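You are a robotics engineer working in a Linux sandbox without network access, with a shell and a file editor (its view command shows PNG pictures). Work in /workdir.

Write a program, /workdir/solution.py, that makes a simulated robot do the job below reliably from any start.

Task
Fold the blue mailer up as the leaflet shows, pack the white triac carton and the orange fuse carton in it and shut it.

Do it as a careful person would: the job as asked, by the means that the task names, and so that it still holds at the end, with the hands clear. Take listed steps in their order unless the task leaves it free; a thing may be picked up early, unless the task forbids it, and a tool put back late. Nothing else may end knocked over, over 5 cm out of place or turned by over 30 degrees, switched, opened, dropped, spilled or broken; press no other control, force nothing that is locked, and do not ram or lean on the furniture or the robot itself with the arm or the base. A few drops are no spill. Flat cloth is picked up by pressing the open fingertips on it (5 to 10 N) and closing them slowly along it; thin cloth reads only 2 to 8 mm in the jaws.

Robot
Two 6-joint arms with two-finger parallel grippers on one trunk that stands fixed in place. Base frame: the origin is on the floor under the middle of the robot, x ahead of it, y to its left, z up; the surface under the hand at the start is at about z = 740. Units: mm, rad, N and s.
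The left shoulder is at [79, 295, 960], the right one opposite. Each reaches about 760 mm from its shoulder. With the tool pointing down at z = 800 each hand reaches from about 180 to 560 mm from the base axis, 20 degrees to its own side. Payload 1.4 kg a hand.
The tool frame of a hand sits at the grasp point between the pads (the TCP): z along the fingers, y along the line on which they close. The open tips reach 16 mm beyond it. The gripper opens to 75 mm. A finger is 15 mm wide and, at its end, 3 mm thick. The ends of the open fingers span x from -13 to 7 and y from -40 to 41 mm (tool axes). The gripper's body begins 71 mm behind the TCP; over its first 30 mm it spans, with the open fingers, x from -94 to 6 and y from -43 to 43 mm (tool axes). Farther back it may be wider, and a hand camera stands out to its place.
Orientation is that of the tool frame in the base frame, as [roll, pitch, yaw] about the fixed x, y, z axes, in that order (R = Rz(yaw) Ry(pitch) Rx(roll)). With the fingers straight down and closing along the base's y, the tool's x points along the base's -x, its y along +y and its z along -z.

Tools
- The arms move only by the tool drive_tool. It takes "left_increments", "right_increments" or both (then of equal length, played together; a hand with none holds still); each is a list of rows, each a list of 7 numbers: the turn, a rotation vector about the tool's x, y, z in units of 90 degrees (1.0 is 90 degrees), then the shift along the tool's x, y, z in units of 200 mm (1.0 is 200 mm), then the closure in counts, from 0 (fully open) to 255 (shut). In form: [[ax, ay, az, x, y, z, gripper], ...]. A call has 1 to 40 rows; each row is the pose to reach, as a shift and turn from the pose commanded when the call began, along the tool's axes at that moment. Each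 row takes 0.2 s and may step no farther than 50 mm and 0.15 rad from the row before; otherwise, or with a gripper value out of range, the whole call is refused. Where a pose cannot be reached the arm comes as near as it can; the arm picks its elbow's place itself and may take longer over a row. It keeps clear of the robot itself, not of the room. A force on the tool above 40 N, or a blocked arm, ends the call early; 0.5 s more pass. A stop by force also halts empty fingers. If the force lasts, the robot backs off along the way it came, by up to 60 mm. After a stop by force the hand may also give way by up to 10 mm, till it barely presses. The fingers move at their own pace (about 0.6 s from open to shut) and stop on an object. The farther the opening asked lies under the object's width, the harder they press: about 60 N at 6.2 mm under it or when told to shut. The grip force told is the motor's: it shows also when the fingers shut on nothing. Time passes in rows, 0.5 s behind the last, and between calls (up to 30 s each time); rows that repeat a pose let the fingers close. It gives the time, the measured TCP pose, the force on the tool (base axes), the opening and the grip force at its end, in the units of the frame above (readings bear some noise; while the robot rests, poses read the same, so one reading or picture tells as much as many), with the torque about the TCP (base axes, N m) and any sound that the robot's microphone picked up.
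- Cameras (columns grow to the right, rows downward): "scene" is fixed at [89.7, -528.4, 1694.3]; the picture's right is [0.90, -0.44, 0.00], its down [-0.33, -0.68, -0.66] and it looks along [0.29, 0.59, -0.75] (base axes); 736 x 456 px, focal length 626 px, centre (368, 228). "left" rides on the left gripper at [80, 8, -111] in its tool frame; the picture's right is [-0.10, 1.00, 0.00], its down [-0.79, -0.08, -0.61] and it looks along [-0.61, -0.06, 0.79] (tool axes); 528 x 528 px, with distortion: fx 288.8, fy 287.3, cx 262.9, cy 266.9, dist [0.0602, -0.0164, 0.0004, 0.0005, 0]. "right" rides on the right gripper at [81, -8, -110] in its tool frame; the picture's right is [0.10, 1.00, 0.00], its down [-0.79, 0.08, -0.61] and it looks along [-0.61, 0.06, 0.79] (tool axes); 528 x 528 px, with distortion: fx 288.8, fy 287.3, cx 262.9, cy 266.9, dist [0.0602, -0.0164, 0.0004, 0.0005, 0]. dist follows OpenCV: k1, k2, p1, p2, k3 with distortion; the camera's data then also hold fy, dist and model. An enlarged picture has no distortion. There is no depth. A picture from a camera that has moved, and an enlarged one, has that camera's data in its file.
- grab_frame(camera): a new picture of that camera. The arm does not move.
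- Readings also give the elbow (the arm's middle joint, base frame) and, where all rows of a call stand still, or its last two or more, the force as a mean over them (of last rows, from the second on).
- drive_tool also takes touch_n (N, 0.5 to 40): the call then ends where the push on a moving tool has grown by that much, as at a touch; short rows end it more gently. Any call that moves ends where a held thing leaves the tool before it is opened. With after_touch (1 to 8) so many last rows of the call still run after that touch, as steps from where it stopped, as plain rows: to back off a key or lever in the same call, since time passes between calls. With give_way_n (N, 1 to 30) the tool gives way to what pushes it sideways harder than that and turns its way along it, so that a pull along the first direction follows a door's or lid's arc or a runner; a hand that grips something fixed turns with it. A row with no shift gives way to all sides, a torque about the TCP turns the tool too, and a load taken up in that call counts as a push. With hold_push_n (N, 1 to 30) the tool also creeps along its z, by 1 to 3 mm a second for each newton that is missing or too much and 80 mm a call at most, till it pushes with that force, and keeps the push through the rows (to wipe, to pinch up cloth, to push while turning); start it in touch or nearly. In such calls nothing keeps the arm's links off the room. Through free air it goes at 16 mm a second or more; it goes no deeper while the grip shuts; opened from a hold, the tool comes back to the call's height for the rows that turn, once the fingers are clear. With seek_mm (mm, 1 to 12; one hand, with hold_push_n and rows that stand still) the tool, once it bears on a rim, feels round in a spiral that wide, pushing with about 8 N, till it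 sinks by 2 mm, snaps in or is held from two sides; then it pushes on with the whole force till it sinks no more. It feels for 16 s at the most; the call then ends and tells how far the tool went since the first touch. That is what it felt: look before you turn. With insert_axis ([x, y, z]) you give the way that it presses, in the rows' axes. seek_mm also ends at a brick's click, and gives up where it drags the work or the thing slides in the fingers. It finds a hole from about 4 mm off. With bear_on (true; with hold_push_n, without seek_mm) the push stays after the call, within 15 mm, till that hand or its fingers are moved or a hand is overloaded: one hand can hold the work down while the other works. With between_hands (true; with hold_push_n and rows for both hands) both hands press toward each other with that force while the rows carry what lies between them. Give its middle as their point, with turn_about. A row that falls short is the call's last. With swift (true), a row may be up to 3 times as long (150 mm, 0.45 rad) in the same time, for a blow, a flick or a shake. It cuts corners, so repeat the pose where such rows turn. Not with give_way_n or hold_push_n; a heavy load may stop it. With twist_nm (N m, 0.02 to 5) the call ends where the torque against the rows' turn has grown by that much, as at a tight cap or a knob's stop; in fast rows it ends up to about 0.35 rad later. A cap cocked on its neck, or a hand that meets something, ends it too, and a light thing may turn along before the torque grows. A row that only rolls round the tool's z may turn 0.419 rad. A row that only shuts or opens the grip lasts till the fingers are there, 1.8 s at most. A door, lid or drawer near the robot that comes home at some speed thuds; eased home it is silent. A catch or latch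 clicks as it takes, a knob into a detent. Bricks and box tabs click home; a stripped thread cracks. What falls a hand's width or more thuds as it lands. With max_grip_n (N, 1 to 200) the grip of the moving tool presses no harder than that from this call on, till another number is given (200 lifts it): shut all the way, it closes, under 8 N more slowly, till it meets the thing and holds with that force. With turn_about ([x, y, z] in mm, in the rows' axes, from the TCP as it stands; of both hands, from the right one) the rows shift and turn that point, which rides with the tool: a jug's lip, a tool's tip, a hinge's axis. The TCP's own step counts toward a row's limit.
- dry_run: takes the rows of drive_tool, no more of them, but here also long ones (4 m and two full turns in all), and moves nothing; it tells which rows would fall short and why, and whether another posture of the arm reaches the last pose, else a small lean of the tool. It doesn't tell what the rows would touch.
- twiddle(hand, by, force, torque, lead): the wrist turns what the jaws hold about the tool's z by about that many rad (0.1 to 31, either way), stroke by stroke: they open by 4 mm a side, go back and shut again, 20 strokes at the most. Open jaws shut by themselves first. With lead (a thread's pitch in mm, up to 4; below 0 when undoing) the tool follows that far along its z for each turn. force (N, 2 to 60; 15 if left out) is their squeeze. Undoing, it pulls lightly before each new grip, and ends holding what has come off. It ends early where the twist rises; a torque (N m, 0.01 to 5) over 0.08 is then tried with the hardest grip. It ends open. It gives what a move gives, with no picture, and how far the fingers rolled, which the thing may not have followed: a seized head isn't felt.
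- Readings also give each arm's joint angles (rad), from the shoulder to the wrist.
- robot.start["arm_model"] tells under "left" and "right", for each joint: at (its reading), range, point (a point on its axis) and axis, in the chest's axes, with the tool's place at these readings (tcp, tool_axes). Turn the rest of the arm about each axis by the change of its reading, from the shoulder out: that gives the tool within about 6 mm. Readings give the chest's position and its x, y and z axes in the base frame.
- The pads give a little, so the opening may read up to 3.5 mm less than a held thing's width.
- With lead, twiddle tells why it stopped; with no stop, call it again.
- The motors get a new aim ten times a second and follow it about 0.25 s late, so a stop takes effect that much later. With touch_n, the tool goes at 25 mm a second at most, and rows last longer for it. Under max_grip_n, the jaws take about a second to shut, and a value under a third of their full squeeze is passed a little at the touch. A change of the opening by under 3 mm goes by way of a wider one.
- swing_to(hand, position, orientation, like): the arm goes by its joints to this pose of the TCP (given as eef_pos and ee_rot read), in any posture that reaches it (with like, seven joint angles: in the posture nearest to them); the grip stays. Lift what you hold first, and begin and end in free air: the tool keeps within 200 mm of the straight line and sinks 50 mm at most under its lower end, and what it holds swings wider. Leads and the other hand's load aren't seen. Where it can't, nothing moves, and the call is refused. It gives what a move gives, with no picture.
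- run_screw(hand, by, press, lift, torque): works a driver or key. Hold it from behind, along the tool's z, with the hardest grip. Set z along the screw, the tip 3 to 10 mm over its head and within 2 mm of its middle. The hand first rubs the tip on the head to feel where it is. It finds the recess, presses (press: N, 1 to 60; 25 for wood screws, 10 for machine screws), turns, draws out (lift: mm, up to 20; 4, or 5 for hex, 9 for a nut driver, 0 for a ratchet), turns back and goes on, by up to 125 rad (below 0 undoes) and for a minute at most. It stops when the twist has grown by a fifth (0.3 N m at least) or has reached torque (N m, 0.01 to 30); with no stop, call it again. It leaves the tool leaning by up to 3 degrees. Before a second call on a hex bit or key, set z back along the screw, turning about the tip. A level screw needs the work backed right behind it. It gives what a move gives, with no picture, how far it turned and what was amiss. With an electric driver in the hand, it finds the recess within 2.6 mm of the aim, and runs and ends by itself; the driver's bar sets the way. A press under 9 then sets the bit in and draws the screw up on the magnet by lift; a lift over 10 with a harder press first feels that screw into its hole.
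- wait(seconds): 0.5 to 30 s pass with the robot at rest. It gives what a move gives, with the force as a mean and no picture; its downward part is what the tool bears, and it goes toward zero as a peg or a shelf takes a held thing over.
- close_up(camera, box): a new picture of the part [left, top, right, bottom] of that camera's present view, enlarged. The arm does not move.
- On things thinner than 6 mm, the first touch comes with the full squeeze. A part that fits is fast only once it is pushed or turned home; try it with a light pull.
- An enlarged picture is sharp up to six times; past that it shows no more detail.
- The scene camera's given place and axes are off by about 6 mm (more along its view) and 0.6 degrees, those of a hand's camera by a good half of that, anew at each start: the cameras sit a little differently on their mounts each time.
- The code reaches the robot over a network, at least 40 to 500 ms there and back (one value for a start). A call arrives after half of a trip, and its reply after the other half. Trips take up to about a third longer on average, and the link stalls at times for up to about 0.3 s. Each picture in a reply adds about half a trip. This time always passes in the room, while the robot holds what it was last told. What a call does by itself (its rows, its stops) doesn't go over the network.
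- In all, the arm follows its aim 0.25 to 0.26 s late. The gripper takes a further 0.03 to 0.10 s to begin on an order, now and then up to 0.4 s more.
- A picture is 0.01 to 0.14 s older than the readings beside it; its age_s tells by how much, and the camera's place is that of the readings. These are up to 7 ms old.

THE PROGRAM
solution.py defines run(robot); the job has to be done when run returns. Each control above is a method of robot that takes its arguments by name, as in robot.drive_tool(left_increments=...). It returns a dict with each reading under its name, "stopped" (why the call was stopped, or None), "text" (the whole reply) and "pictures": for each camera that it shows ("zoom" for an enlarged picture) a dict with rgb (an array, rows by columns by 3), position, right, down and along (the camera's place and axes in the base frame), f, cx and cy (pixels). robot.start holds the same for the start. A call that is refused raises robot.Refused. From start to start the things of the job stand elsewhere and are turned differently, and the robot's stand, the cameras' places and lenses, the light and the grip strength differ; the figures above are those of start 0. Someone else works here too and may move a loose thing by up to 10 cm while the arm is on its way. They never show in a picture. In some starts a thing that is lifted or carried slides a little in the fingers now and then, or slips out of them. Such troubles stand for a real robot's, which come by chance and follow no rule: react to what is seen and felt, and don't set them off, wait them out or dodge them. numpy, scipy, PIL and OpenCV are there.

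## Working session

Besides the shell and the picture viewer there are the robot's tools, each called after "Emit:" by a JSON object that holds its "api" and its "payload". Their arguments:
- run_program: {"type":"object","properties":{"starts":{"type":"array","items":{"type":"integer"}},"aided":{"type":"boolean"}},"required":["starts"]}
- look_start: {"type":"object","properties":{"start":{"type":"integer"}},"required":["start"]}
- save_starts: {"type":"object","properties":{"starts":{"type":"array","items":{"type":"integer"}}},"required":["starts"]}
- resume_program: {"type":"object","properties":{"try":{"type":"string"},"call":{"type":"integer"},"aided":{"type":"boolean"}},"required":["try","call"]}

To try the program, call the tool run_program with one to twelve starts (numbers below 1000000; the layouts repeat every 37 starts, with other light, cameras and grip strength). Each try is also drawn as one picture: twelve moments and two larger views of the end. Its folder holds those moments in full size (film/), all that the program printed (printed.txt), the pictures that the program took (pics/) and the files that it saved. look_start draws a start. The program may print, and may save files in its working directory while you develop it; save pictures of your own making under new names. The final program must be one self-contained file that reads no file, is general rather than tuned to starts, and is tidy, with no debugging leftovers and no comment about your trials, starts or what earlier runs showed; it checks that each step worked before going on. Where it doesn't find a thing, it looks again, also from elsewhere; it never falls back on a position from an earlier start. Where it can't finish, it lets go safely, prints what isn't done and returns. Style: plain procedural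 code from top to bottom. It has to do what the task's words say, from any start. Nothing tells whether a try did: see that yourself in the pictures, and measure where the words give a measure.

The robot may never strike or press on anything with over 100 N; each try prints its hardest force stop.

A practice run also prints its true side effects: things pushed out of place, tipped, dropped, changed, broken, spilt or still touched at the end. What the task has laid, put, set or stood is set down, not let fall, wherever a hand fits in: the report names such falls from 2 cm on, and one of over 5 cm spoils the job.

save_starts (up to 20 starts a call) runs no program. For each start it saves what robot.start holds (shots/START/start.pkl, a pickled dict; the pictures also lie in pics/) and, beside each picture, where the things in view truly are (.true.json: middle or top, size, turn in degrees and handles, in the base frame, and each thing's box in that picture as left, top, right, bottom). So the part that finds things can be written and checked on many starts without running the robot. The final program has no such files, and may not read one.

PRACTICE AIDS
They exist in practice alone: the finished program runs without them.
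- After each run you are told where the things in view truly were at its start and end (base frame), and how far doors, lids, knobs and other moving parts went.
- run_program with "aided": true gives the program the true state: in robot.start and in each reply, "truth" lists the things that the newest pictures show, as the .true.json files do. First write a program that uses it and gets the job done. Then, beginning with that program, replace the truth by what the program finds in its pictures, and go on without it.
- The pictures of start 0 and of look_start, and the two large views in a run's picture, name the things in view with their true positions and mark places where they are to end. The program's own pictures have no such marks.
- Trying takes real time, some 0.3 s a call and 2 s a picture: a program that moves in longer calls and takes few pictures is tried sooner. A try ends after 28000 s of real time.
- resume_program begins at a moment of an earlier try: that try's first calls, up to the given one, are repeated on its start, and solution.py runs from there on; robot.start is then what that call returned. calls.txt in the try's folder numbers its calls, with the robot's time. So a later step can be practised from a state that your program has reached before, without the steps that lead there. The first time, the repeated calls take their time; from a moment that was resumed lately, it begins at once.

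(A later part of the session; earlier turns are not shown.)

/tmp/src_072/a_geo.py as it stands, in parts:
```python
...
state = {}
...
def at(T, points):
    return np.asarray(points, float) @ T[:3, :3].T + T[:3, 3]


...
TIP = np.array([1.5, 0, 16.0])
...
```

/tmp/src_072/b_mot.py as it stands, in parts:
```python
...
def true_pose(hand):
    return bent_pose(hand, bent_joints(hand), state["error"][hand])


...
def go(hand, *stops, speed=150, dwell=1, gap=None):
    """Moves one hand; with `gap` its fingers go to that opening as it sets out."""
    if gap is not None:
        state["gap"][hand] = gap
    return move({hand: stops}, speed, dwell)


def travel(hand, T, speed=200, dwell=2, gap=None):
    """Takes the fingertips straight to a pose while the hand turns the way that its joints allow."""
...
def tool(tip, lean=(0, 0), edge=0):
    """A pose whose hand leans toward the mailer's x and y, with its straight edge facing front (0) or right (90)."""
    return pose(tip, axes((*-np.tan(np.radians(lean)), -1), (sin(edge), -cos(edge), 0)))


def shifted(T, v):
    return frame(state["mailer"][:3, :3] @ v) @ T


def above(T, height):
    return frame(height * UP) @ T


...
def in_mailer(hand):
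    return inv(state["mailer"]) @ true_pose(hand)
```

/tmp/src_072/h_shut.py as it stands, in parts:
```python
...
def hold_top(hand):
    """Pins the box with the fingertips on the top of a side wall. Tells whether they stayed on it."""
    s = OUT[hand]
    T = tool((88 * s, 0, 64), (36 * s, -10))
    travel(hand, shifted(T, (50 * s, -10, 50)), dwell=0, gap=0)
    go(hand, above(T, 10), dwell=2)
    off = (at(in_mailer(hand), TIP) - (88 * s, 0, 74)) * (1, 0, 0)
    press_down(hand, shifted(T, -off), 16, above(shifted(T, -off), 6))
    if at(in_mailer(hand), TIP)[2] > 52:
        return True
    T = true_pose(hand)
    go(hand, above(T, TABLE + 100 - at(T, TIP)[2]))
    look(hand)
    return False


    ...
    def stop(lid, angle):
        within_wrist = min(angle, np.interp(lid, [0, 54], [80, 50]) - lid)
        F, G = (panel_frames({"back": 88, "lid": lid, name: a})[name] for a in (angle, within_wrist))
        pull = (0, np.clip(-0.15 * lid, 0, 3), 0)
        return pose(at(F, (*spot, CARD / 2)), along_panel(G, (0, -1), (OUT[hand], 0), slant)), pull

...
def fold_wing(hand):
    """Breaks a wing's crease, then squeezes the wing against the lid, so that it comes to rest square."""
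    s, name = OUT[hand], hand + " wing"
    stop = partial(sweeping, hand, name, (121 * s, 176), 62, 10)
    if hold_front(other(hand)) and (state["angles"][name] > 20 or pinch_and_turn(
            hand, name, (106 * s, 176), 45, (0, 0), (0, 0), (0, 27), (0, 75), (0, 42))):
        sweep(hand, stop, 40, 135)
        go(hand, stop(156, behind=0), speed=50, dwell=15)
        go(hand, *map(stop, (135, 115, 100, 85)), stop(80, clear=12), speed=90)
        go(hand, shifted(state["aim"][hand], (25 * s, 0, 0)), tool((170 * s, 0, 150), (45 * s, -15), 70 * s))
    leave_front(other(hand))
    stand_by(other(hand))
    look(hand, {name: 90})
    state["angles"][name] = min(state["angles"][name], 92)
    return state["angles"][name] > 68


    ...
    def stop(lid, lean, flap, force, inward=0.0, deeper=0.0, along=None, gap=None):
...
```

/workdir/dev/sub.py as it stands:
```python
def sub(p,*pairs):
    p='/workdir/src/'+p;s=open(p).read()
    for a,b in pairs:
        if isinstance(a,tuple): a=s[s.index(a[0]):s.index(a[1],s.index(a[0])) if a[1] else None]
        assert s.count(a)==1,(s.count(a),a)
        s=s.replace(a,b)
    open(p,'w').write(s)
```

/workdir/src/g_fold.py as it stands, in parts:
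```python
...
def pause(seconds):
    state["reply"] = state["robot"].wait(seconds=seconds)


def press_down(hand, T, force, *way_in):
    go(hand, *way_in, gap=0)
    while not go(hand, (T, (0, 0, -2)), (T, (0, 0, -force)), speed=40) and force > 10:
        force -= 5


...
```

```bash
cd /workdir; for d in runs/073_start* runs/072_start* runs/067_start*; do echo $d $(grep -E "^fold_wing" $d/log.txt | awk -F: '{print $0}' | grep -E "fold_wing:[0-9]+" | head -1 | cut -c1-150); done; sed -n '/SAVED packed/,/SAVED wingright/p' runs/073_start81/log.txt | cut -c1-170
```

```text
runs/073_start37 fold_wing:1873 #445 r [ 55 59 120] off [ 7 5 -1] F [-2 0 -1] g19.1/1 lid=-0 Rwing=162
runs/073_start45
runs/073_start51 fold_wing:1873 #396 r [ 55 58 120] off [ 7 3 -1] F [-2 0 -1] g18.7/1 lid=1 Rwing=162
runs/073_start53 fold_wing:1873 #442 r [ 54 59 121] off [ 6 4 -1] F [-3 0 0] g19.1/1 lid=-0 Rwing=163
runs/073_start75 fold_wing:1873 #381 r [ 52 58 120] off [ 4 4 -2] F [-1 0 0] g19.2/1 lid=-0 Rwing=164
runs/073_start76 fold_wing:1873 #334 r [ 55 59 120] off [ 7 5 -1] F [-2 0 -1] g19.1/2 lid=0 Rwing=162
runs/073_start80 fold_wing:1873 #425 r [ 55 58 120] off [ 7 4 -1] F [-3 0 -1] g19.4/1 lid=-0 Rwing=162 white[395, 152, 752, -180, 0]
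runs/073_start81 fold_wing:1873 #415 r [ 65 68 122] off [18 13 1] F [-7 1 -3] g19.8/3 blue[397, 125, 741, -84, 0] lid=-1 Rwing=136 orange[403, 88, 752, 5, 0] white[
runs/073_start83 fold_wing:1873 #365 r [ 53 57 120] off [ 5 3 -2] F [-1 0 0] g18.2/1 lid=1 Rwing=164
runs/073_start84 fold_wing:1873 #392 r [ 57 59 120] off [ 9 5 -1] F [-3 0 -1] g18.8/1 lid=-0 Rwing=162
runs/073_start85 fold_wing:1873 #388 r [ 51 58 120] off [ 4 3 -1] F [-1 0 -1] g18.8/1 lid=-1 Rwing=165
runs/073_start93 fold_wing:1873 #392 r [ 53 59 120] off [ 5 5 -1] F [-3 1 -1] g18.8/1 lid=-0 Rwing=164
runs/072_start37
runs/072_start40 fold_wing:1834 #379 r [ 51 59 122] off [4 4 1] F [-1 0 0] g18.9/1 lid=0 Rwing=165
runs/072_start41 fold_wing:1834 #400 r [ 53 57 120] off [ 5 2 -1] F [-1 -1 0] g18.6/1 lid=1 Rwing=164
runs/072_start42 fold_wing:1834 #401 r [ 55 58 121] off [7 4 0] F [-3 0 -1] g18.9/1 lid=0 Rwing=162
runs/072_start45
runs/072_start49 fold_wing:1834 #402 r [ 54 58 121] off [6 4 0] F [-2 0 0] g19.1/1 lid=-0 Rwing=165
runs/072_start50 fold_wing:1834 #388 r [ 56 60 121] off [ 9 5 -1] F [-3 0 -1] g19.2/1 lid=-1 Rwing=162
runs/072_start51
runs/072_start52 fold_wing:1834 #426 r [ 53 58 118] off [ 5 3 -3] F [-1 -1 1] g18.7/1 lid=2 Rwing=164
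runs/072_start53
runs/072_start54 fold_wing:1834 #392 r [ 56 60 120] off [ 8 6 -1] F [-3 0 -1] g19.2/1 lid=-0 Rwing=162
runs/072_start55 fold_wing:1834 #409 r [ 55 60 120] off [ 7 5 -1] F [-2 0 -1] g18.9/1 lid=0 Rwing=162
runs/067_start11 fold_wing:1828 #393 r [ 51 57 122] off [3 2 0] F [-1 0 0] g12.3/22 lid=3 Rwing=172
runs/067_start16 fold_wing:1828 #442 r [ 55 60 120] off [ 7 5 -1] F [-2 0 -1] g18.6/2 lid=0 Rwing=163
runs/067_start19 fold_wing:1828 #363 r [ 55 59 121] off [7 5 0] F [-3 1 -1] g18.9/1 lid=-1 Rwing=163
runs/067_start37 fold_wing:1828 #534 r [ 55 60 121] off [ 7 5 -1] F [-2 0 -1] g18.8/1 lid=1 Rwing=163
runs/067_start38 fold_wing:1828 #353 r [ 55 59 119] off [ 7 4 -2] F [-2 0 -1] g18.9/1 lid=-0 Rwing=163
runs/067_start39 fold_wing:1828 #348 r [ 54 59 119] off [ 6 4 -2] F [-2 0 -1] g18.8/1 lid=-0 Rwing=163
runs/067_start40 fold_wing:1828 #375 r [ 53 59 119] off [ 5 4 -2] F [-1 -1 0] g18.9/1 lid=1 Rwing=164
runs/067_start43 fold_wing:1828 #428 r [ 55 60 121] off [7 5 0] F [-3 1 -2] g19.0/1 lid=0 Rwing=161
runs/067_start44 fold_wing:1828 #407 r [ 53 58 120] off [ 5 3 -2] F [-2 0 -1] g19.1/0 lid=-1 Rwing=163
runs/067_start46 fold_wing:1828 #371 r [ 55 59 121] off [ 7 4 -1] F [-3 0 -1] g19.0/1 lid=-0 Rwing=162
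runs/067_start47 fold_wing:1828 #336 r [ 55 60 119] off [ 7 5 -2] F [-2 0 0] g19.1/0 lid=1 Rwing=162 orange[394, 89, 752, 1, 0]
runs/067_start48 fold_wing:1828 #429 r [ 55 59 120] off [ 7 4 -1] F [-2 0 -1] g18.6/1 lid=-1 Rwing=164
SAVED packed call 396 t 806.0
hold_front:1783 #397 l [-117  -58   99] off [ 0  0 -1] F [0 0 1] g26.1/0 
hold_front:1784 #398 l [-48 -58  79] off [-1  0 -1] F [ 1  0 -1] g26.1/0 
hold_front:1785 #399 l [-27 -58  29] off [ 0  0 -1] F [0 0 0] g26.1/0 
hold_front:1786 #400 l [-27 -58  28] off [ 0  0 -2] F [-1  0  1] g2.1/50 white[398, 153, 752, -178, 0]
hold_front:1787 #401 l [-29 -58  26] off [-2  0 -4] F [-1  0 -8] g2.1/51 
pinch_and_turn:1830 #402 r [156  46 171] off [ 0 -1  0] F [0 0 0] g39.9/0 
pinch_and_turn:1831 #403 r [143  61 157] off [ 1 -1  1] F [0 0 0] g39.9/0 
pinch_and_turn:1832 #404 r [108  60 121] off [ 2 -1  0] F [0 0 0] g39.9/0 
pinch_and_turn:1833 #405 r [108  62 120] off [ 2  1 -1] F [0 0 0] g2.1/51 
pinch_and_turn:1837 #406 r [105  51 121] off [2 1 0] F [0 0 0] g2.1/51 Rwing=26
pinch_and_turn:1837 #407 r [ 89  38 121] off [2 1 0] F [ 0 -1  1] g2.1/51 Rwing=75
pinch_and_turn:1837 #408 r [102  46 121] off [2 1 0] F [0 0 0] g2.1/51 Rwing=42
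pinch_and_turn:1839 #409 r [102  46 121] off [2 1 0] F [0 0 0] g30.0/0 Rwing=37
pinch_and_turn:1840 #410 r [131  17 167] off [0 0 2] F [0 0 0] g30.0/0 
sweep:1860 #411 r [125  63 120] off [ 1  0 -1] F [-1  0 -1] g20.1/0 
sweep:1861 #412 r [109  49 120] off [-1 -4 -1] F [-1 -1  0] g40.5/0 lid=3 Rwing=63
sweep:1862 #413 r [ 85  50 122] off [1 2 1] F [-3  0 -1] g49.5/0 lid=-0 Rwing=100
sweep:1863 #414 r [ 68  62 122] off [10  8  1] F [-5  2 -2] g39.0/1 blue[396, 123, 741, -85, 0] lid=-5 Rwing=120 orange[401, 86, 752, 5, 0] white[400, 156, 752, -176, 0]
fold_wing:1873 #415 r [ 65  68 122] off [18 13  1] F [-7  1 -3] g19.8/3 blue[397, 125, 741, -84, 0] lid=-1 Rwing=136 orange[403, 88, 752, 5, 0] white[400, 158, 752, -175,
fold_wing:1874 #416 r [108  50 120] off [ 0  1 -1] F [0 0 0] g47.1/0 Rwing=77
fold_wing:1875 #417 r [170  -1 150] off [ 0 -1  0] F [ 0  0 -1] g47.1/0 
leave_front:1792 #418 l [-29 -56  28] off [-2  2 -2] F [ 0 -1  0] g2.1/52 blue[396, 124, 742, -86, 0]
leave_front:1793 #419 l [-29 -57  28] off [-2  1 -2] F [ 1  0 -1] g26.1/0 orange[401, 87, 752, 4, 0]
draw_back:1386 #420 l [-157  -49  109] off [ 0 -1 -1] F [0 0 1] g26.1/0 
stand_by:1311 #421 l [-219  -19  130] off [1 1 0] F [0 0 0] g26.1/0 
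view_box:1318 #422 r [102 -70 183] off [1 0 0] F [0 0 0] g75.0/0 
  MEASURE #423 r True moved [5.7 3.2 1.6] {'Rwing': 91} err [-1.1  2.8  0.1]
stand_by:1311 #424 r [220 -21 130] off [ 0 -1  0] F [1 0 1] g75.0/0 
SAVED wingright call 424 t 860.8
```

```bash
cd /workdir; sed -n '/SAVED wingright/,$p' runs/073_start81/log.txt | cut -c1-190 | sed -n '24,75p'; for d in runs/073_start* runs/072_start*; do echo $d $(sed -n '/SAVED wingright/,/SAVED wingleft/p' $d/log.txt | grep MEASURE | tail -1 | sed 's/.*err/err/') $(grep -E "^press_down" $d/log.txt | tail -1 | cut -c22-60); done
```

```text
leave_front:1793 #447 r [ 26 -59  30] off [-1 -1  0] F [1 0 1] g26.1/0 
draw_back:1386 #448 r [157 -48 111] off [0 0 1] F [0 0 0] g26.1/0 
stand_by:1311 #449 r [221 -21 130] off [ 1 -1  0] F [0 0 0] g26.1/0 
view_box:1318 #450 l [-100  -67  184] off [2 2 1] F [0 0 0] g75.0/0 
  MEASURE #451 l True moved [ 1.6 -2.2  0.1] {'Lwing': 93} err [2.1 2.2 0.2]
stand_by:1311 #452 l [-221  -21  129] off [-1 -1 -1] F [0 0 0] g75.0/0 
SAVED wingleft call 452 t 914.9
hold_top:1801 #453 r [138 -12 116] off [ 0 -2  2] F [0 0 1] g0.0/38 lid=-1
hold_top:1802 #454 r [88 -1 77] off [ 0 -1  3] F [0 0 0] g0.0/38 
press_down:1379 #455 r [88  0 72] off [-1  0  2] F [0 0 0] g0.0/38 
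press_down:1380 #456 r [94 -6 58] off [ 6 -6 -6] F [  0   0 -15] g0.0/38 
fold_flap:1887 #457 l [-130   20  246] off [ 0  0 -4] F [0 0 1] g75.0/0 
pinch_and_turn:1830 #458 l [-66  55 245] off [ 1 -1 -1] F [-1  0  1] g39.9/0 
pinch_and_turn:1831 #459 l [-53  70 231] off [ 0  0 -1] F [0 0 1] g39.9/0 
pinch_and_turn:1832 #460 l [-19  70 195] off [1 2 0] F [0 0 0] g39.9/0 
pinch_and_turn:1833 #461 l [-19  69 194] off [ 1  2 -1] F [0 0 0] g2.1/50 
pinch_and_turn:1837 #462 l [-20  28 188] off [ 0 -3 -2] F [ 1  2 -1] g2.1/51 lid=14 flap=23
pinch_and_turn:1837 #463 l [-19  45 184] off [ 1  1 -1] F [-2 -3  2] g2.1/51 lid=2 flap=59
pinch_and_turn:1837 #464 l [-20  83 169] off [0 1 1] F [0 2 0] g2.1/51 back=83 lid=-15 flap=100
pinch_and_turn:1837 #465 l [-21  52 187] off [-1  2  0] F [0 0 0] g2.1/51 lid=2 flap=52 orange[402, 88, 752, 4, 0]
pinch_and_turn:1839 #466 l [-22  52 187] off [-2  2  0] F [0 0 0] g30.0/0 
pinch_and_turn:1840 #467 l [-60  17 219] off [0 0 2] F [0 0 0] g30.0/0 
sweep:1860 #468 l [ 13  65 218] off [1 0 8] F [ 1  0 -2] g27.0/0 
sweep:1861 #469 l [ 12  33 188] off [ 0  0 -2] F [ 0 -1 -1] g43.8/0 blue[392, 124, 741, -87, 0] lid=11 flap=70 orange[397, 88, 752, 3, 0] white[397, 158, 752, -177, 0]
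sweep:1862 #470 l [ 12  36 173] off [0 1 2] F [ 1  1 -4] g48.0/0 lid=9 flap=94
sweep:1863 #471 l [ 12  51 163] off [ 0 -1  5] F [ 1  1 -4] g45.3/0 lid=2 flap=112
shut_lid:1933 #472 l [ 12  37 158] off [-2 -1  2] F [ 1  1 -5] g35.4/1 lid=6 flap=115
      est [  4.   1.  92. 115.  36.   0.] [130.5 -40.2   0.1]
shut_lid:1933 #473 l [ 13  25 152] off [-1  2  2] F [ 1  0 -4] g35.7/1 back=85 lid=13 flap=120
      est [ 14.   9.  89. 119.  38.   1.] [130.6 -40.2   0.1]
shut_lid:1933 #474 l [ 13   2 140] off [-1 -6 -3] F [ 0 -1 -4] g35.7/2 back=91 lid=18 flap=124
      est [ 24.  26.  86. 116.  36.   1.] [130.6 -40.2   0.1]
   NOTE #475 ['stopped in row 2 (left hand): the held thing left the tool; the commanded pose is now the measured one']
shut_lid:1933 #476 l [ 14  -3 135] off [0 1 2] F [ 1  1 -6] g35.1/2 lid=22 flap=129
      est [ 34.  30.  87. 120.  38.   2.] [131.2 -40.5  -0.1]
shut_lid:1933 #477 l [ 15  -5 132] off [ 1 11 11] F [ 1  0 -7] g36.0/4 blue[392, 124, 743, -87, 1] lid=24 Rinner=94 Rwing=78 Rtop=85 flap=136
      est [ 44.  31.  89. 124.  41.   1.] [131.  -40.6   0. ]
shut_lid:1933 #478 l [ 15  -8 133] off [ 1 10  9] F [ 1  0 -6] g36.0/3 Rwing=80 orange[396, 87, 754, 3, 2] white[396, 157, 754, -177, 2]
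      est [ 44.  32.  91. 120.  39.  -2.] [131.  -40.6   0. ]
shut_lid:1933 #479 l [ 15 -13 127] off [ 1 15 17] F [ 2  1 -6] g36.3/5 lid=30 Rinner=90 Rwing=83 Rtop=91 flap=139
      est [ 54.  36.  92. 123.  41.  -3.] [131.  -40.6   0. ]
shut_lid:1933 #480 l [ 16 -15 128] off [ 2 20 26] F [ 2  1 -7] g36.3/5 blue[391, 124, 745, -87, 3] Rinner=86 Rtop=95 flap=143 white[395, 157, 756, -177, 3]
      est [ 61.  37.  96. 124.  40.  -6.] [131.  -40.6   0. ]
   NOTE #481 ['stopped in row 2 (left hand): the held thing left the tool; the commanded pose is now the measured one']
shut_lid:1933 #482 l [ 12 -36  92] off [-2  1 -1] F [ 1  2 -5] g35.7/2 blue[391, 124, 741, -87, 0] lid=58 Rwing=88 flap=125 orange[396, 87, 752, 3, 0] white[396, 157, 752, -177, 0]
      est [ 66.  63.  89. 112.  35.  -6.] [130.5 -39.9   0. ]
shut_lid:1933 #483 l [ 12 -39  79] off [-2 -2 -5] F [ 1  2 -4] g36.3/2 lid=68 flap=122
      est [ 71.  72.  87. 109.  34.  -3.] [130.4 -40.   -0. ]
shut_lid:1933 #484 l [ 12 -35  78] off [-2 -2 -5] F [ 0  1 -2] g36.3/2 blue[396, 124, 741, -86, 0] orange[401, 87, 752, 4, 0] white[400, 158, 752, -176, 0]
      est [ 71.  72.  82. 116.  35.   0.] [130.4 -39.9  -0. ]
shut_lid:1943 #485 l [ 16 -50  89] off [2 3 1] F [-1 -2  1] g59.7/0 flap=102
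shut_lid:1945 #486 l [ 16 -54  74] off [ 2  2 -1] F [-1 -1  0] g59.7/1 lid=80 flap=97
runs/073_start37 err [ 3.7 2.2 -0.3] r [91 -3 61] off [ 4 -3 -3] F [ 0 0
runs/073_start45 l [-70 25 2] off [-4 -5 -2] F [ 1
runs/073_start51 err [1.2 2.3 0.1] r [89 -3 61] off [ 2 -3 -3] F [ 0 0
runs/073_start53 err [1.7 1.4 0.2] r [88 -6 59] off [ 1 -6 -5] F [ 1 0
runs/073_start75 err [ 1.6 0.3 -0.3] r [89 -4 61] off [ 0 -4 -3] F [ 1 0
runs/073_start76 err [1.7 0.9 0.3] r [89 -3 61] off [ 1 -3 -3] F [ 0 0
runs/073_start80 err [1.5 2. 0.6] r [88 -5 61] off [ 2 -5 -3] F [ 0 0
runs/073_start81 err [2.1 2.2 0.2] r [94 -6 58] off [ 6 -6 -6] F [ 0 0
runs/073_start83 err [ 3.5 2.2 -0.2] r [91 -4 60] off [ 3 -4 -4] F [ 0 0
runs/073_start84 err [3.5 2.2 0.4] r [91 -3 60] off [ 3 -3 -4] F [ 0 0
runs/073_start85 err [ 0.9 -0.1 0.7] r [91 -1 62] off [ 3 -1 -2] F [ 0 0
runs/073_start93 err [ 2.3 2.3 -0.4] r [88 -3 60] off [ 1 -3 -4] F [ 1 0
runs/072_start37
runs/072_start40 err [ 1.2 0.7 -0.7] r [89 -6 60] off [ 1 -6 -4] F [ 1 0
runs/072_start41 err [ 1.3 -1.2 -0.6] r [90 -3 62] off [ 2 -3 -2] F [ 0 0
runs/072_start42 err [2.4 2.5 0.2] r [88 -2 62] off [ 1 -2 -2] F [ 0 0
runs/072_start45 l [-67 10 -1] off [ -5 -12 -5] F [
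runs/072_start49 err [ 1.3 0.4 -0.3] r [90 -2 61] off [ 3 -2 -3] F [ 0 0
runs/072_start50 err [3.6 1.9 0.2] r [90 -1 62] off [ 2 -1 -2] F [ 0 0
runs/072_start51 l [-66 9 -4] off [ -4 -13 -8] F [
runs/072_start52 err [ 2.4 0.7 -0.7] r [90 -5 60] off [ 1 -5 -4] F [ 1 0
runs/072_start53 l [-68 12 -2] off [ -6 -10 -6] F [
runs/072_start54 err [3.3 1.3 0.3] r [91 -4 60] off [ 2 -4 -4] F [ 0 0
runs/072_start55 err [1.8 1.5 0.5] r [90 -2 61] off [ 3 -2 -3] F [ 0 0
```

```bash
cd /workdir; python3 - <<'E'
exec(open('dev/sub.py').read())
sub('h_shut.py',
('''    T = tool((88 * s, 0, 64), (36 * s, -10))
    travel(hand, shifted(T, (50 * s, -10, 50)), dwell=0, gap=0)
    go(hand, above(T, 10), dwell=2)
    off = (at(in_mailer(hand), TIP) - (88 * s, 0, 74)) * (1, 0, 0)
    press_down(hand, shifted(T, -off), 16, above(shifted(T, -off), 6))
    if at(in_mailer(hand), TIP)[2] > 52:
        return True
''','''    T = tool((86.5 * s, 0, 64), (36 * s, -10))
    travel(hand, shifted(T, (50 * s, -10, 50)), dwell=0, gap=0)
    go(hand, above(T, 10), dwell=2)
    T = shifted(T, (86.5 * s - at(in_mailer(hand), TIP)[0], 0, 0))
    press_down(hand, T, 16, above(T, 6))
    pause(2)
    x, _, z = at(in_mailer(hand), TIP)
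    if 83 < x * s < 91.5 and z > 56:
        return True
'''),
('''    stop = partial(sweeping, hand, name, (121 * s, 176), 62, 10)
''','''    stop, squeezed = partial(sweeping, hand, name, (121 * s, 176), 62, 10), state["angles"][name] > 60
'''),
('''        go(hand, stop(156, behind=0), speed=50, dwell=15)
''','''        go(hand, stop(156, behind=0), speed=50, dwell=15)
        squeezed |= np.linalg.norm(at(true_pose(hand), TIP) - at(state["aim"][hand], TIP)) < 15
'''),
('''    return state["angles"][name] > 68
''','''    return squeezed and state["angles"][name] > 68
'''))
E
./build.sh; cat src/z_exp.py; grep -n "packed" runs/073_start81/log.txt
```

```text
def run(robot): _run(Spy(robot))
345:SAVED packed call 396 t 806.0
458:The mailer is folded, packed and shut.
```

Emit:
{"api": "run_program", "payload": {"starts": [45,82,81,74,77,78,79,86,87,88,89,90], "aided": true}}

```text
start 45: the program ran to its end; ended at 921 s after 474 calls; force stops 0; side effects: none; picture: runs/074_start45/film.png
truly, at the start (base frame, mm): blue mailer middle [296.0, 40.0, 741.0], turned -97.0 degrees; white triac carton middle [394.0, -252.0, 749.0], turned -95.0 degrees; blue mailer inside top [300.0, 40.0, 743.0], turned -97.0 degrees; orange fuse carton middle [291.0, -244.0, 749.0], turned 77.0 degrees; scorched processor middle [285.0, -325.0, 757.0], turned -90.0 degrees; blue mailer right inner wall middle [273.0, -150.0, 741.0], turned to 0.0 degrees (shut 90.0, open 0.0); chip stand middle [285.0, -325.0, 747.0], turned -90.0 degrees; blue mailer right wall top middle [277.0, -117.0, 741.0], turned to 0.0 degrees (shut 90.0, open 0.0); blue mailer front wall middle [210.0, 51.0, 741.0], turned to -0.0 degrees (shut 90.0, open 0.0); red thumb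 nut middle [453.0, -370.0, 790.0], turned -90.0 degrees; blue mailer right back ear middle [367.0, -84.0, 741.0], turned to 0.0 degrees (shut 90.0, open 0.0); blue mailer right outer wall middle [281.0, -83.0, 741.0], turned to -0.0 degrees (shut 90.0, open 0.0); blue mailer back wall middle [383.0, 29.0, 741.0], turned to -0.0 degrees (shut 90.0, open 0.0); blue mailer right front ear middle [197.0, -63.0, 741.0], turned to -0.0 degrees (shut 90.0, open 0.0); blue mailer left outer wall middle [312.0, 163.0, 741.0], turned to -0.0 degrees (shut 90.0, open 0.0); blue mailer left front ear middle [226.0, 165.0, 741.0], turned to -0.0 degrees (shut 90.0, open 0.0)
truly, at the end (base frame, mm): white triac carton middle [371.0, 163.0, 752.0], turned 177.0 degrees; scorched processor middle [285.0, -325.0, 757.0], turned -90.0 degrees; scrap tray middle [285.0, -505.0, 751.0], turned -90.0 degrees; chip stand middle [285.0, -325.0, 747.0], turned -90.0 degrees; red thumb nut middle [453.0, -470.0, 790.0], turned -90.0 degrees; red thumb nut middle [453.0, -370.0, 790.0], turned -90.0 degrees; finned cooler middle [453.0, -420.0, 780.0], turned -90.0 degrees; processor middle [453.0, -420.0, 764.0], turned -90.0 degrees; mainboard middle [445.0, -420.0, 760.0], turned -90.0 degrees; blue mailer left wall top middle [370.0, 219.0, 803.0], turned to 81.1 degrees (shut 90.0, open 0.0); blue mailer left front ear middle [337.0, 221.0, 772.0], turned to 89.5 degrees (shut 90.0, open 0.0); blue mailer left outer wall middle [370.0, 223.0, 772.0], turned to 89.6 degrees (shut 90.0, open 0.0); blue mailer left inner wall middle [370.0, 216.0, 774.0], turned to 98.1 degrees (shut 90.0, open 0.0); blue mailer left lid wing middle [371.0, 212.0, 778.0], turned to 89.0 degrees (shut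 90.0, open 0.0); cartridge fuse middle [319.0, -680.0, 751.0], turned -90.0 degrees; fuse rest middle [340.0, -680.0, 745.0], turned -90.0 degrees
truly, parts that move: blue mailer right inner wall turns from 90 (shut) to 0 (open) degrees: 0 at the start, -0.1 to 110.2 on the way, 94 at the end; blue mailer right wall top turns from 90 (shut) to 0 (open) degrees: 0 at the start, -0.1 to 98.7 on the way, 85.6 at the end; blue mailer front wall turns from 90 (shut) to 0 (open) degrees: -0 at the start, -0 to 146.5 on the way, 87 at the end; blue mailer right back ear turns from 90 (shut) to 0 (open) degrees: 0 at the start, -27.3 to 151.8 on the way, 89.5 at the end; blue mailer right outer wall turns from 90 (shut) to 0 (open) degrees: -0 at the start, -0 to 90.4 on the way, 89.6 at the end; blue mailer back wall turns from 90 (shut) to 0 (open) degrees: -0 at the start, -0 to 147.5 on the way, 90.7 at the end; blue mailer right front ear turns from 90 (shut) to 0 (open) degrees: -0 at the start, -20.3 to 149.7 on the way, 89.5 at the end; blue mailer left outer wall turns from 90 (shut) to 0 (open) degrees: -0 at the start, -0.9 to 90.4 on the way, 89.6 at the end
The mailer is folded, packed and shut.

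start 82: the program ran to its end; ended at 950 s after 468 calls; force stops 0; side effects: none; picture: runs/074_start82/film.png
truly, at the start (base frame, mm): blue mailer middle [296.0, 40.0, 741.0], turned -97.0 degrees; white triac carton middle [394.0, -252.0, 749.0], turned -95.0 degrees; blue mailer inside top [300.0, 40.0, 743.0], turned -97.0 degrees; orange fuse carton middle [291.0, -244.0, 749.0], turned 77.0 degrees; red thumb nut middle [453.0, -370.0, 790.0], turned -90.0 degrees; scorched processor middle [285.0, -325.0, 757.0], turned -90.0 degrees; chip stand middle [285.0, -325.0, 747.0], turned -90.0 degrees; finned cooler middle [453.0, -420.0, 780.0], turned -90.0 degrees; blue mailer front wall middle [210.0, 51.0, 741.0], turned to -0.0 degrees (shut 90.0, open 0.0); red thumb nut middle [453.0, -470.0, 790.0], turned -90.0 degrees; mainboard middle [445.0, -420.0, 760.0], turned -90.0 degrees; blue mailer left front ear middle [226.0, 165.0, 741.0], turned to -0.0 degrees (shut 90.0, open 0.0); blue mailer left outer wall middle [312.0, 163.0, 741.0], turned to -0.0 degrees (shut 90.0, open 0.0); blue mailer back wall middle [383.0, 29.0, 741.0], turned to -0.0 degrees (shut 90.0, open 0.0); blue mailer right inner wall middle [273.0, -150.0, 741.0], turned to 0.0 degrees (shut 90.0, open 0.0); blue mailer left wall top middle [316.0, 197.0, 741.0], turned to 0.0 degrees (shut 90.0, open 0.0)
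truly, at the end (base frame, mm): white triac carton middle [366.0, 160.0, 752.0], turned -177.0 degrees; scorched processor middle [285.0, -325.0, 757.0], turned -90.0 degrees; scrap tray middle [285.0, -505.0, 751.0], turned -90.0 degrees; chip stand middle [285.0, -325.0, 747.0], turned -90.0 degrees; red thumb nut middle [453.0, -470.0, 790.0], turned -90.0 degrees; red thumb nut middle [453.0, -370.0, 790.0], turned -90.0 degrees; finned cooler middle [453.0, -420.0, 780.0], turned -90.0 degrees; processor middle [453.0, -420.0, 764.0], turned -90.0 degrees; blue mailer left wall top middle [360.0, 217.0, 803.0], turned to 81.2 degrees (shut 90.0, open 0.0); mainboard middle [445.0, -420.0, 760.0], turned -90.0 degrees; blue mailer left front ear middle [327.0, 216.0, 772.0], turned to 89.5 degrees (shut 90.0, open 0.0); blue mailer left outer wall middle [360.0, 221.0, 772.0], turned to 89.6 degrees (shut 90.0, open 0.0); blue mailer left inner wall middle [360.0, 214.0, 774.0], turned to 98.1 degrees (shut 90.0, open 0.0); blue mailer left lid wing middle [361.0, 208.0, 778.0], turned to 92.0 degrees (shut 90.0, open 0.0); cartridge fuse middle [319.0, -680.0, 751.0], turned -90.0 degrees; fuse rest middle [340.0, -680.0, 745.0], turned -90.0 degrees
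truly, parts that move: blue mailer front wall turns from 90 (shut) to 0 (open) degrees: -0 at the start, -0.1 to 145.4 on the way, 87.3 at the end; blue mailer left front ear turns from 90 (shut) to 0 (open) degrees: -0 at the start, -25.1 to 156.2 on the way, 89.5 at the end; blue mailer left outer wall turns from 90 (shut) to 0 (open) degrees: -0 at the start, -0 to 90.4 on the way, 89.6 at the end; blue mailer back wall turns from 90 (shut) to 0 (open) degrees: -0 at the start, -0 to 148.2 on the way, 91.3 at the end; blue mailer right inner wall turns from 90 (shut) to 0 (open) degrees: 0 at the start, -0.1 to 110 on the way, 94.7 at the end; blue mailer left wall top turns from 90 (shut) to 0 (open) degrees: 0 at the start, 0 to 99 on the way, 81.2 at the end; blue mailer left back ear turns from 90 (shut) to 0 (open) degrees: 0 at the start, -28 to 153.2 on the way, 89.5 at the end; blue mailer left lid wing turns from 90 (shut) to 0 (open) degrees: 0 at the start, 0 to 162.6 on the way, 92 at the end
The mailer is folded, packed and shut.

start 81: the program ran to its end; ended at 1025 s after 519 calls; force stops 0; side effects: none; picture: runs/074_start81/film.png
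truly, at the start (base frame, mm): blue mailer middle [334.0, 206.0, 741.0], turned -95.0 degrees; white triac carton middle [323.0, -107.0, 749.0], turned -31.0 degrees; blue mailer inside top [338.0, 206.0, 743.0], turned -95.0 degrees; orange fuse carton middle [479.0, -70.0, 749.0], turned 49.0 degrees; scrap tray middle [335.0, -405.0, 751.0], turned -90.0 degrees; red thumb nut middle [503.0, -370.0, 790.0], turned -90.0 degrees; scorched processor middle [335.0, -225.0, 757.0], turned -90.0 degrees; blue mailer front wall middle [248.0, 214.0, 741.0], turned to -0.0 degrees (shut 90.0, open 0.0); cartridge fuse middle [369.0, -580.0, 751.0], turned -90.0 degrees; chip stand middle [335.0, -225.0, 747.0], turned -90.0 degrees; blue mailer left outer wall middle [345.0, 330.0, 741.0], turned to -0.0 degrees (shut 90.0, open 0.0); blue mailer left front ear middle [259.0, 328.0, 741.0], turned to -0.0 degrees (shut 90.0, open 0.0); finned cooler middle [503.0, -320.0, 780.0], turned -90.0 degrees; fuse rest middle [390.0, -580.0, 745.0], turned -90.0 degrees; cartridge fuse middle [413.0, -580.0, 751.0], turned -90.0 degrees; red thumb nut middle [503.0, -270.0, 790.0], turned -90.0 degrees
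truly, at the end (base frame, mm): white triac carton middle [388.0, 160.0, 752.0], turned -176.0 degrees; scrap tray middle [335.0, -405.0, 751.0], turned -90.0 degrees; cartridge fuse middle [369.0, -580.0, 751.0], turned -90.0 degrees; blue mailer left wall top middle [377.0, 217.0, 803.0], turned to 83.5 degrees (shut 90.0, open 0.0); scorched processor middle [335.0, -225.0, 757.0], turned -90.0 degrees; fuse rest middle [390.0, -580.0, 745.0], turned -90.0 degrees; red thumb nut middle [503.0, -370.0, 790.0], turned -90.0 degrees; blue mailer left front ear middle [344.0, 214.0, 772.0], turned to 89.5 degrees (shut 90.0, open 0.0); cartridge fuse middle [413.0, -580.0, 751.0], turned -90.0 degrees; chip stand middle [335.0, -225.0, 747.0], turned -90.0 degrees; blue mailer left outer wall middle [377.0, 220.0, 772.0], turned to 89.6 degrees (shut 90.0, open 0.0); blue mailer left inner wall middle [377.0, 213.0, 773.0], turned to 95.8 degrees (shut 90.0, open 0.0); blue mailer left lid wing middle [378.0, 208.0, 778.0], turned to 91.0 degrees (shut 90.0, open 0.0); finned cooler middle [503.0, -320.0, 780.0], turned -90.0 degrees; processor middle [503.0, -320.0, 764.0], turned -90.0 degrees; mainboard middle [495.0, -320.0, 760.0], turned -90.0 degrees
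truly, parts that move: blue mailer front wall turns from 90 (shut) to 0 (open) degrees: -0 at the start, -0 to 145 on the way, 86.9 at the end; blue mailer left outer wall turns from 90 (shut) to 0 (open) degrees: -0 at the start, -0 to 90.4 on the way, 89.6 at the end; blue mailer left front ear turns from 90 (shut) to 0 (open) degrees: -0 at the start, -23.9 to 149.4 on the way, 89.5 at the end; blue mailer left wall top turns from 90 (shut) to 0 (open) degrees: 0 at the start, 0 to 97.5 on the way, 83.5 at the end; blue mailer right back ear turns from 90 (shut) to 0 (open) degrees: 0 at the start, -29.4 to 149.3 on the way, 89.5 at the end; blue mailer back wall turns from 90 (shut) to 0 (open) degrees: -0 at the start, -0 to 148.5 on the way, 91.3 at the end; blue mailer right lid wing turns from 90 (shut) to 0 (open) degrees: 0 at the start, -11.5 to 162.5 on the way, 91.3 at the end; blue mailer right outer wall turns from 90 (shut) to 0 (open) degrees: -0 at the start, -0 to 90.4 on the way, 89.6 at the end
The mailer is folded, packed and shut.

start 74: the program ran to its end; ended at 1027 s after 511 calls; force stops 0; side effects: none; picture: runs/074_start74/film.png
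truly, at the start (base frame, mm): blue mailer middle [379.0, 132.0, 741.0], turned -107.0 degrees; white triac carton middle [344.0, -134.0, 749.0], turned 2.0 degrees; blue mailer inside top [383.0, 130.0, 743.0], turned -107.0 degrees; orange fuse carton middle [470.0, -114.0, 749.0], turned -42.0 degrees; scrap tray middle [335.0, -405.0, 751.0], turned -90.0 degrees; blue mailer front wall middle [296.0, 157.0, 741.0], turned to 0.0 degrees (shut 90.0, open 0.0); cartridge fuse middle [369.0, -580.0, 751.0], turned -90.0 degrees; blue mailer left front ear middle [331.0, 267.0, 741.0], turned to -0.0 degrees (shut 90.0, open 0.0); blue mailer right front ear middle [263.0, 47.0, 741.0], turned to -0.0 degrees (shut 90.0, open 0.0); fuse rest middle [390.0, -580.0, 745.0], turned -90.0 degrees; cartridge fuse middle [413.0, -580.0, 751.0], turned -90.0 degrees; blue mailer left outer wall middle [415.0, 250.0, 741.0], turned to -0.0 degrees (shut 90.0, open 0.0); blue mailer right outer wall middle [342.0, 13.0, 741.0], turned to -0.0 degrees (shut 90.0, open 0.0); red thumb nut middle [503.0, -370.0, 790.0], turned -90.0 degrees; blue mailer back wall middle [462.0, 106.0, 741.0], turned to -0.0 degrees (shut 90.0, open 0.0); blue mailer left wall top middle [425.0, 282.0, 741.0], turned to 0.0 degrees (shut 90.0, open 0.0)
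truly, at the end (base frame, mm): scrap tray middle [335.0, -405.0, 751.0], turned -90.0 degrees; cartridge fuse middle [369.0, -580.0, 751.0], turned -90.0 degrees; scorched processor middle [335.0, -225.0, 757.0], turned -90.0 degrees; chip stand middle [335.0, -225.0, 747.0], turned -90.0 degrees; fuse rest middle [390.0, -580.0, 745.0], turned -90.0 degrees; blue mailer left wall top middle [396.0, 210.0, 803.0], turned to 80.5 degrees (shut 90.0, open 0.0); blue mailer left front ear middle [363.0, 211.0, 772.0], turned to 89.5 degrees (shut 90.0, open 0.0); red thumb nut middle [503.0, -370.0, 790.0], turned -90.0 degrees; cartridge fuse middle [413.0, -580.0, 751.0], turned -90.0 degrees; blue mailer left outer wall middle [396.0, 213.0, 772.0], turned to 89.6 degrees (shut 90.0, open 0.0); blue mailer left inner wall middle [396.0, 206.0, 774.0], turned to 98.7 degrees (shut 90.0, open 0.0); blue mailer left lid wing middle [397.0, 202.0, 778.0], turned to 90.3 degrees (shut 90.0, open 0.0); finned cooler middle [503.0, -320.0, 780.0], turned -90.0 degrees; processor middle [503.0, -320.0, 764.0], turned -90.0 degrees; ring choke middle [365.0, -650.0, 746.0], turned -90.0 degrees; mainboard middle [495.0, -320.0, 760.0], turned -90.0 degrees
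truly, parts that move: blue mailer front wall turns from 90 (shut) to 0 (open) degrees: 0 at the start, 0 to 146.3 on the way, 87.2 at the end; blue mailer left front ear turns from 90 (shut) to 0 (open) degrees: -0 at the start, -27.8 to 155.4 on the way, 89.5 at the end; blue mailer right front ear turns from 90 (shut) to 0 (open) degrees: -0 at the start, -20 to 151.8 on the way, 89.5 at the end; blue mailer left outer wall turns from 90 (shut) to 0 (open) degrees: -0 at the start, -0.3 to 90.4 on the way, 89.6 at the end; blue mailer right outer wall turns from 90 (shut) to 0 (open) degrees: -0 at the start, -0 to 90.4 on the way, 89.6 at the end; blue mailer back wall turns from 90 (shut) to 0 (open) degrees: -0 at the start, -0 to 147.4 on the way, 90.8 at the end; blue mailer left wall top turns from 90 (shut) to 0 (open) degrees: 0 at the start, 0 to 97.9 on the way, 80.5 at the end; blue mailer left back ear turns from 90 (shut) to 0 (open) degrees: 0 at the start, -27.3 to 149.2 on the way, 89.5 at the end
The mailer is folded, packed and shut.

start 77: the program ran to its end; ended at 1024 s after 497 calls; force stops 0; side effects: none; picture: runs/074_start77/film.png
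truly, at the start (base frame, mm): blue mailer middle [392.0, 69.0, 741.0], turned -108.0 degrees; white triac carton middle [323.0, -235.0, 749.0], turned -163.0 degrees; blue mailer inside top [395.0, 67.0, 743.0], turned -108.0 degrees; orange fuse carton middle [423.0, -233.0, 749.0], turned 35.0 degrees; blue mailer right inner wall middle [332.0, -113.0, 741.0], turned to 0.0 degrees (shut 90.0, open 0.0); blue mailer right wall top middle [342.0, -81.0, 741.0], turned to 0.0 degrees (shut 90.0, open 0.0); scorched processor middle [335.0, -325.0, 757.0], turned -90.0 degrees; blue mailer right outer wall middle [353.0, -49.0, 741.0], turned to -0.0 degrees (shut 90.0, open 0.0); chip stand middle [335.0, -325.0, 747.0], turned -90.0 degrees; blue mailer right front ear middle [274.0, -14.0, 741.0], turned to -0.0 degrees (shut 90.0, open 0.0); blue mailer right back ear middle [437.0, -67.0, 741.0], turned to 0.0 degrees (shut 90.0, open 0.0); blue mailer left inner wall middle [452.0, 250.0, 741.0], turned to 0.0 degrees (shut 90.0, open 0.0); blue mailer left front ear middle [346.0, 205.0, 741.0], turned to -0.0 degrees (shut 90.0, open 0.0); blue mailer left wall top middle [441.0, 219.0, 741.0], turned to 0.0 degrees (shut 90.0, open 0.0); red thumb nut middle [503.0, -370.0, 790.0], turned -90.0 degrees; blue mailer right lid wing middle [523.0, -85.0, 741.0], turned to 0.0 degrees (shut 90.0, open 0.0)
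truly, at the end (base frame, mm): blue mailer middle [397.0, 126.0, 741.0], turned -87.0 degrees; white triac carton middle [400.0, 159.0, 752.0], turned -178.0 degrees; scorched processor middle [335.0, -325.0, 757.0], turned -90.0 degrees; scrap tray middle [335.0, -505.0, 751.0], turned -90.0 degrees; chip stand middle [335.0, -325.0, 747.0], turned -90.0 degrees; blue mailer left wall top middle [393.0, 216.0, 803.0], turned to 80.7 degrees (shut 90.0, open 0.0); blue mailer left front ear middle [360.0, 214.0, 772.0], turned to 89.5 degrees (shut 90.0, open 0.0); red thumb nut middle [503.0, -470.0, 790.0], turned -90.0 degrees; red thumb nut middle [503.0, -370.0, 790.0], turned -90.0 degrees; finned cooler middle [503.0, -420.0, 780.0], turned -90.0 degrees; blue mailer left outer wall middle [392.0, 219.0, 772.0], turned to 89.6 degrees (shut 90.0, open 0.0); processor middle [503.0, -420.0, 764.0], turned -90.0 degrees; blue mailer left inner wall middle [393.0, 212.0, 774.0], turned to 98.6 degrees (shut 90.0, open 0.0); blue mailer left lid wing middle [393.0, 206.0, 778.0], turned to 93.3 degrees (shut 90.0, open 0.0); mainboard middle [495.0, -420.0, 760.0], turned -90.0 degrees; cartridge fuse middle [369.0, -680.0, 751.0], turned -90.0 degrees
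truly, parts that move: blue mailer right inner wall turns from 90 (shut) to 0 (open) degrees: 0 at the start, -0.1 to 110.1 on the way, 97.2 at the end; blue mailer right wall top turns from 90 (shut) to 0 (open) degrees: 0 at the start, -0.1 to 98.6 on the way, 82.1 at the end; blue mailer right outer wall turns from 90 (shut) to 0 (open) degrees: -0 at the start, -0 to 90.4 on the way, 89.6 at the end; blue mailer right front ear turns from 90 (shut) to 0 (open) degrees: -0 at the start, -19.5 to 148.3 on the way, 89.5 at the end; blue mailer right back ear turns from 90 (shut) to 0 (open) degrees: 0 at the start, -27.8 to 152.2 on the way, 89.5 at the end; blue mailer left inner wall turns from 90 (shut) to 0 (open) degrees: 0 at the start, 0 to 112.3 on the way, 98.6 at the end; blue mailer left front ear turns from 90 (shut) to 0 (open) degrees: -0 at the start, -26.8 to 152.2 on the way, 89.5 at the end; blue mailer left wall top turns from 90 (shut) to 0 (open) degrees: 0 at the start, 0 to 98.6 on the way, 80.7 at the end
The mailer is folded, packed and shut.

start 78: the program ran to its end; ended at 1041 s after 490 calls; force stops 1, the hardest at 40 N; side effects: none; picture: runs/074_start78/film.png
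truly, at the start (base frame, mm): blue mailer middle [475.0, 79.0, 741.0], turned -51.0 degrees; white triac carton middle [632.0, -191.0, 749.0], turned 2.0 degrees; blue mailer inside top [478.0, 82.0, 743.0], turned -51.0 degrees; orange fuse carton middle [458.0, -148.0, 749.0], turned 18.0 degrees; blue mailer left front ear middle [336.0, 115.0, 741.0], turned to -0.0 degrees (shut 90.0, open 0.0); blue mailer left wall top middle [376.0, 203.0, 741.0], turned to 0.0 degrees (shut 90.0, open 0.0); blue mailer left inner wall middle [355.0, 229.0, 741.0], turned to 0.0 degrees (shut 90.0, open 0.0); blue mailer left outer wall middle [397.0, 176.0, 741.0], turned to -0.0 degrees (shut 90.0, open 0.0); blue mailer front wall middle [407.0, 25.0, 741.0], turned to 0.0 degrees (shut 90.0, open 0.0); blue mailer left back ear middle [469.0, 223.0, 741.0], turned to 0.0 degrees (shut 90.0, open 0.0); scorched processor middle [435.0, -325.0, 757.0], turned -90.0 degrees; blue mailer back wall middle [543.0, 134.0, 741.0], turned to -0.0 degrees (shut 90.0, open 0.0); chip stand middle [435.0, -325.0, 747.0], turned -90.0 degrees; blue mailer right front ear middle [480.0, -64.0, 741.0], turned to -0.0 degrees (shut 90.0, open 0.0); blue mailer left lid wing middle [544.0, 269.0, 741.0], turned to 0.0 degrees (shut 90.0, open 0.0); blue mailer right outer wall middle [552.0, -17.0, 741.0], turned to -0.0 degrees (shut 90.0, open 0.0)
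truly, at the end (base frame, mm): scorched processor middle [435.0, -325.0, 757.0], turned -90.0 degrees; blue mailer left wall top middle [384.0, 227.0, 803.0], turned to 79.7 degrees (shut 90.0, open 0.0); blue mailer left front ear middle [352.0, 225.0, 771.0], turned to 89.5 degrees (shut 90.0, open 0.0); scrap tray middle [435.0, -505.0, 751.0], turned -90.0 degrees; chip stand middle [435.0, -325.0, 747.0], turned -90.0 degrees; blue mailer left outer wall middle [383.0, 231.0, 772.0], turned to 89.6 degrees (shut 90.0, open 0.0); blue mailer left inner wall middle [384.0, 223.0, 774.0], turned to 99.5 degrees (shut 90.0, open 0.0); blue mailer left lid wing middle [385.0, 218.0, 778.0], turned to 93.8 degrees (shut 90.0, open 0.0); blue mailer front wall middle [332.0, 134.0, 772.0], turned to 89.1 degrees (shut 90.0, open 0.0); blue mailer tuck flap middle [335.0, 134.0, 771.0], turned to 88.5 degrees (shut 90.0, open 0.0); blue mailer lid middle [389.0, 137.0, 800.0], turned to 91.1 degrees (shut 90.0, open 0.0); blue mailer back wall middle [445.0, 141.0, 772.0], turned to 91.2 degrees (shut 90.0, open 0.0); red thumb nut middle [603.0, -370.0, 790.0], turned -90.0 degrees; red thumb nut middle [603.0, -470.0, 790.0], turned -90.0 degrees; finned cooler middle [603.0, -420.0, 780.0], turned -90.0 degrees; cartridge fuse middle [469.0, -680.0, 751.0], turned -90.0 degrees
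truly, parts that move: blue mailer left front ear turns from 90 (shut) to 0 (open) degrees: -0 at the start, -27.3 to 152.8 on the way, 89.5 at the end; blue mailer left wall top turns from 90 (shut) to 0 (open) degrees: 0 at the start, 0 to 98.5 on the way, 79.7 at the end; blue mailer left inner wall turns from 90 (shut) to 0 (open) degrees: 0 at the start, 0 to 111.5 on the way, 99.5 at the end; blue mailer left outer wall turns from 90 (shut) to 0 (open) degrees: -0 at the start, -0 to 90.4 on the way, 89.6 at the end; blue mailer front wall turns from 90 (shut) to 0 (open) degrees: 0 at the start, -0.4 to 146.2 on the way, 89.1 at the end; blue mailer left back ear turns from 90 (shut) to 0 (open) degrees: 0 at the start, -27.4 to 145 on the way, 89.5 at the end; blue mailer back wall turns from 90 (shut) to 0 (open) degrees: -0 at the start, -0 to 147.5 on the way, 91.2 at the end; blue mailer right front ear turns from 90 (shut) to 0 (open) degrees: -0 at the start, -20.2 to 154.4 on the way, 89.5 at the end
The mailer is folded, packed and shut.

start 79: the program ran to its end; ended at 896 s after 466 calls; force stops 0; side effects: none; picture: runs/074_start79/film.png
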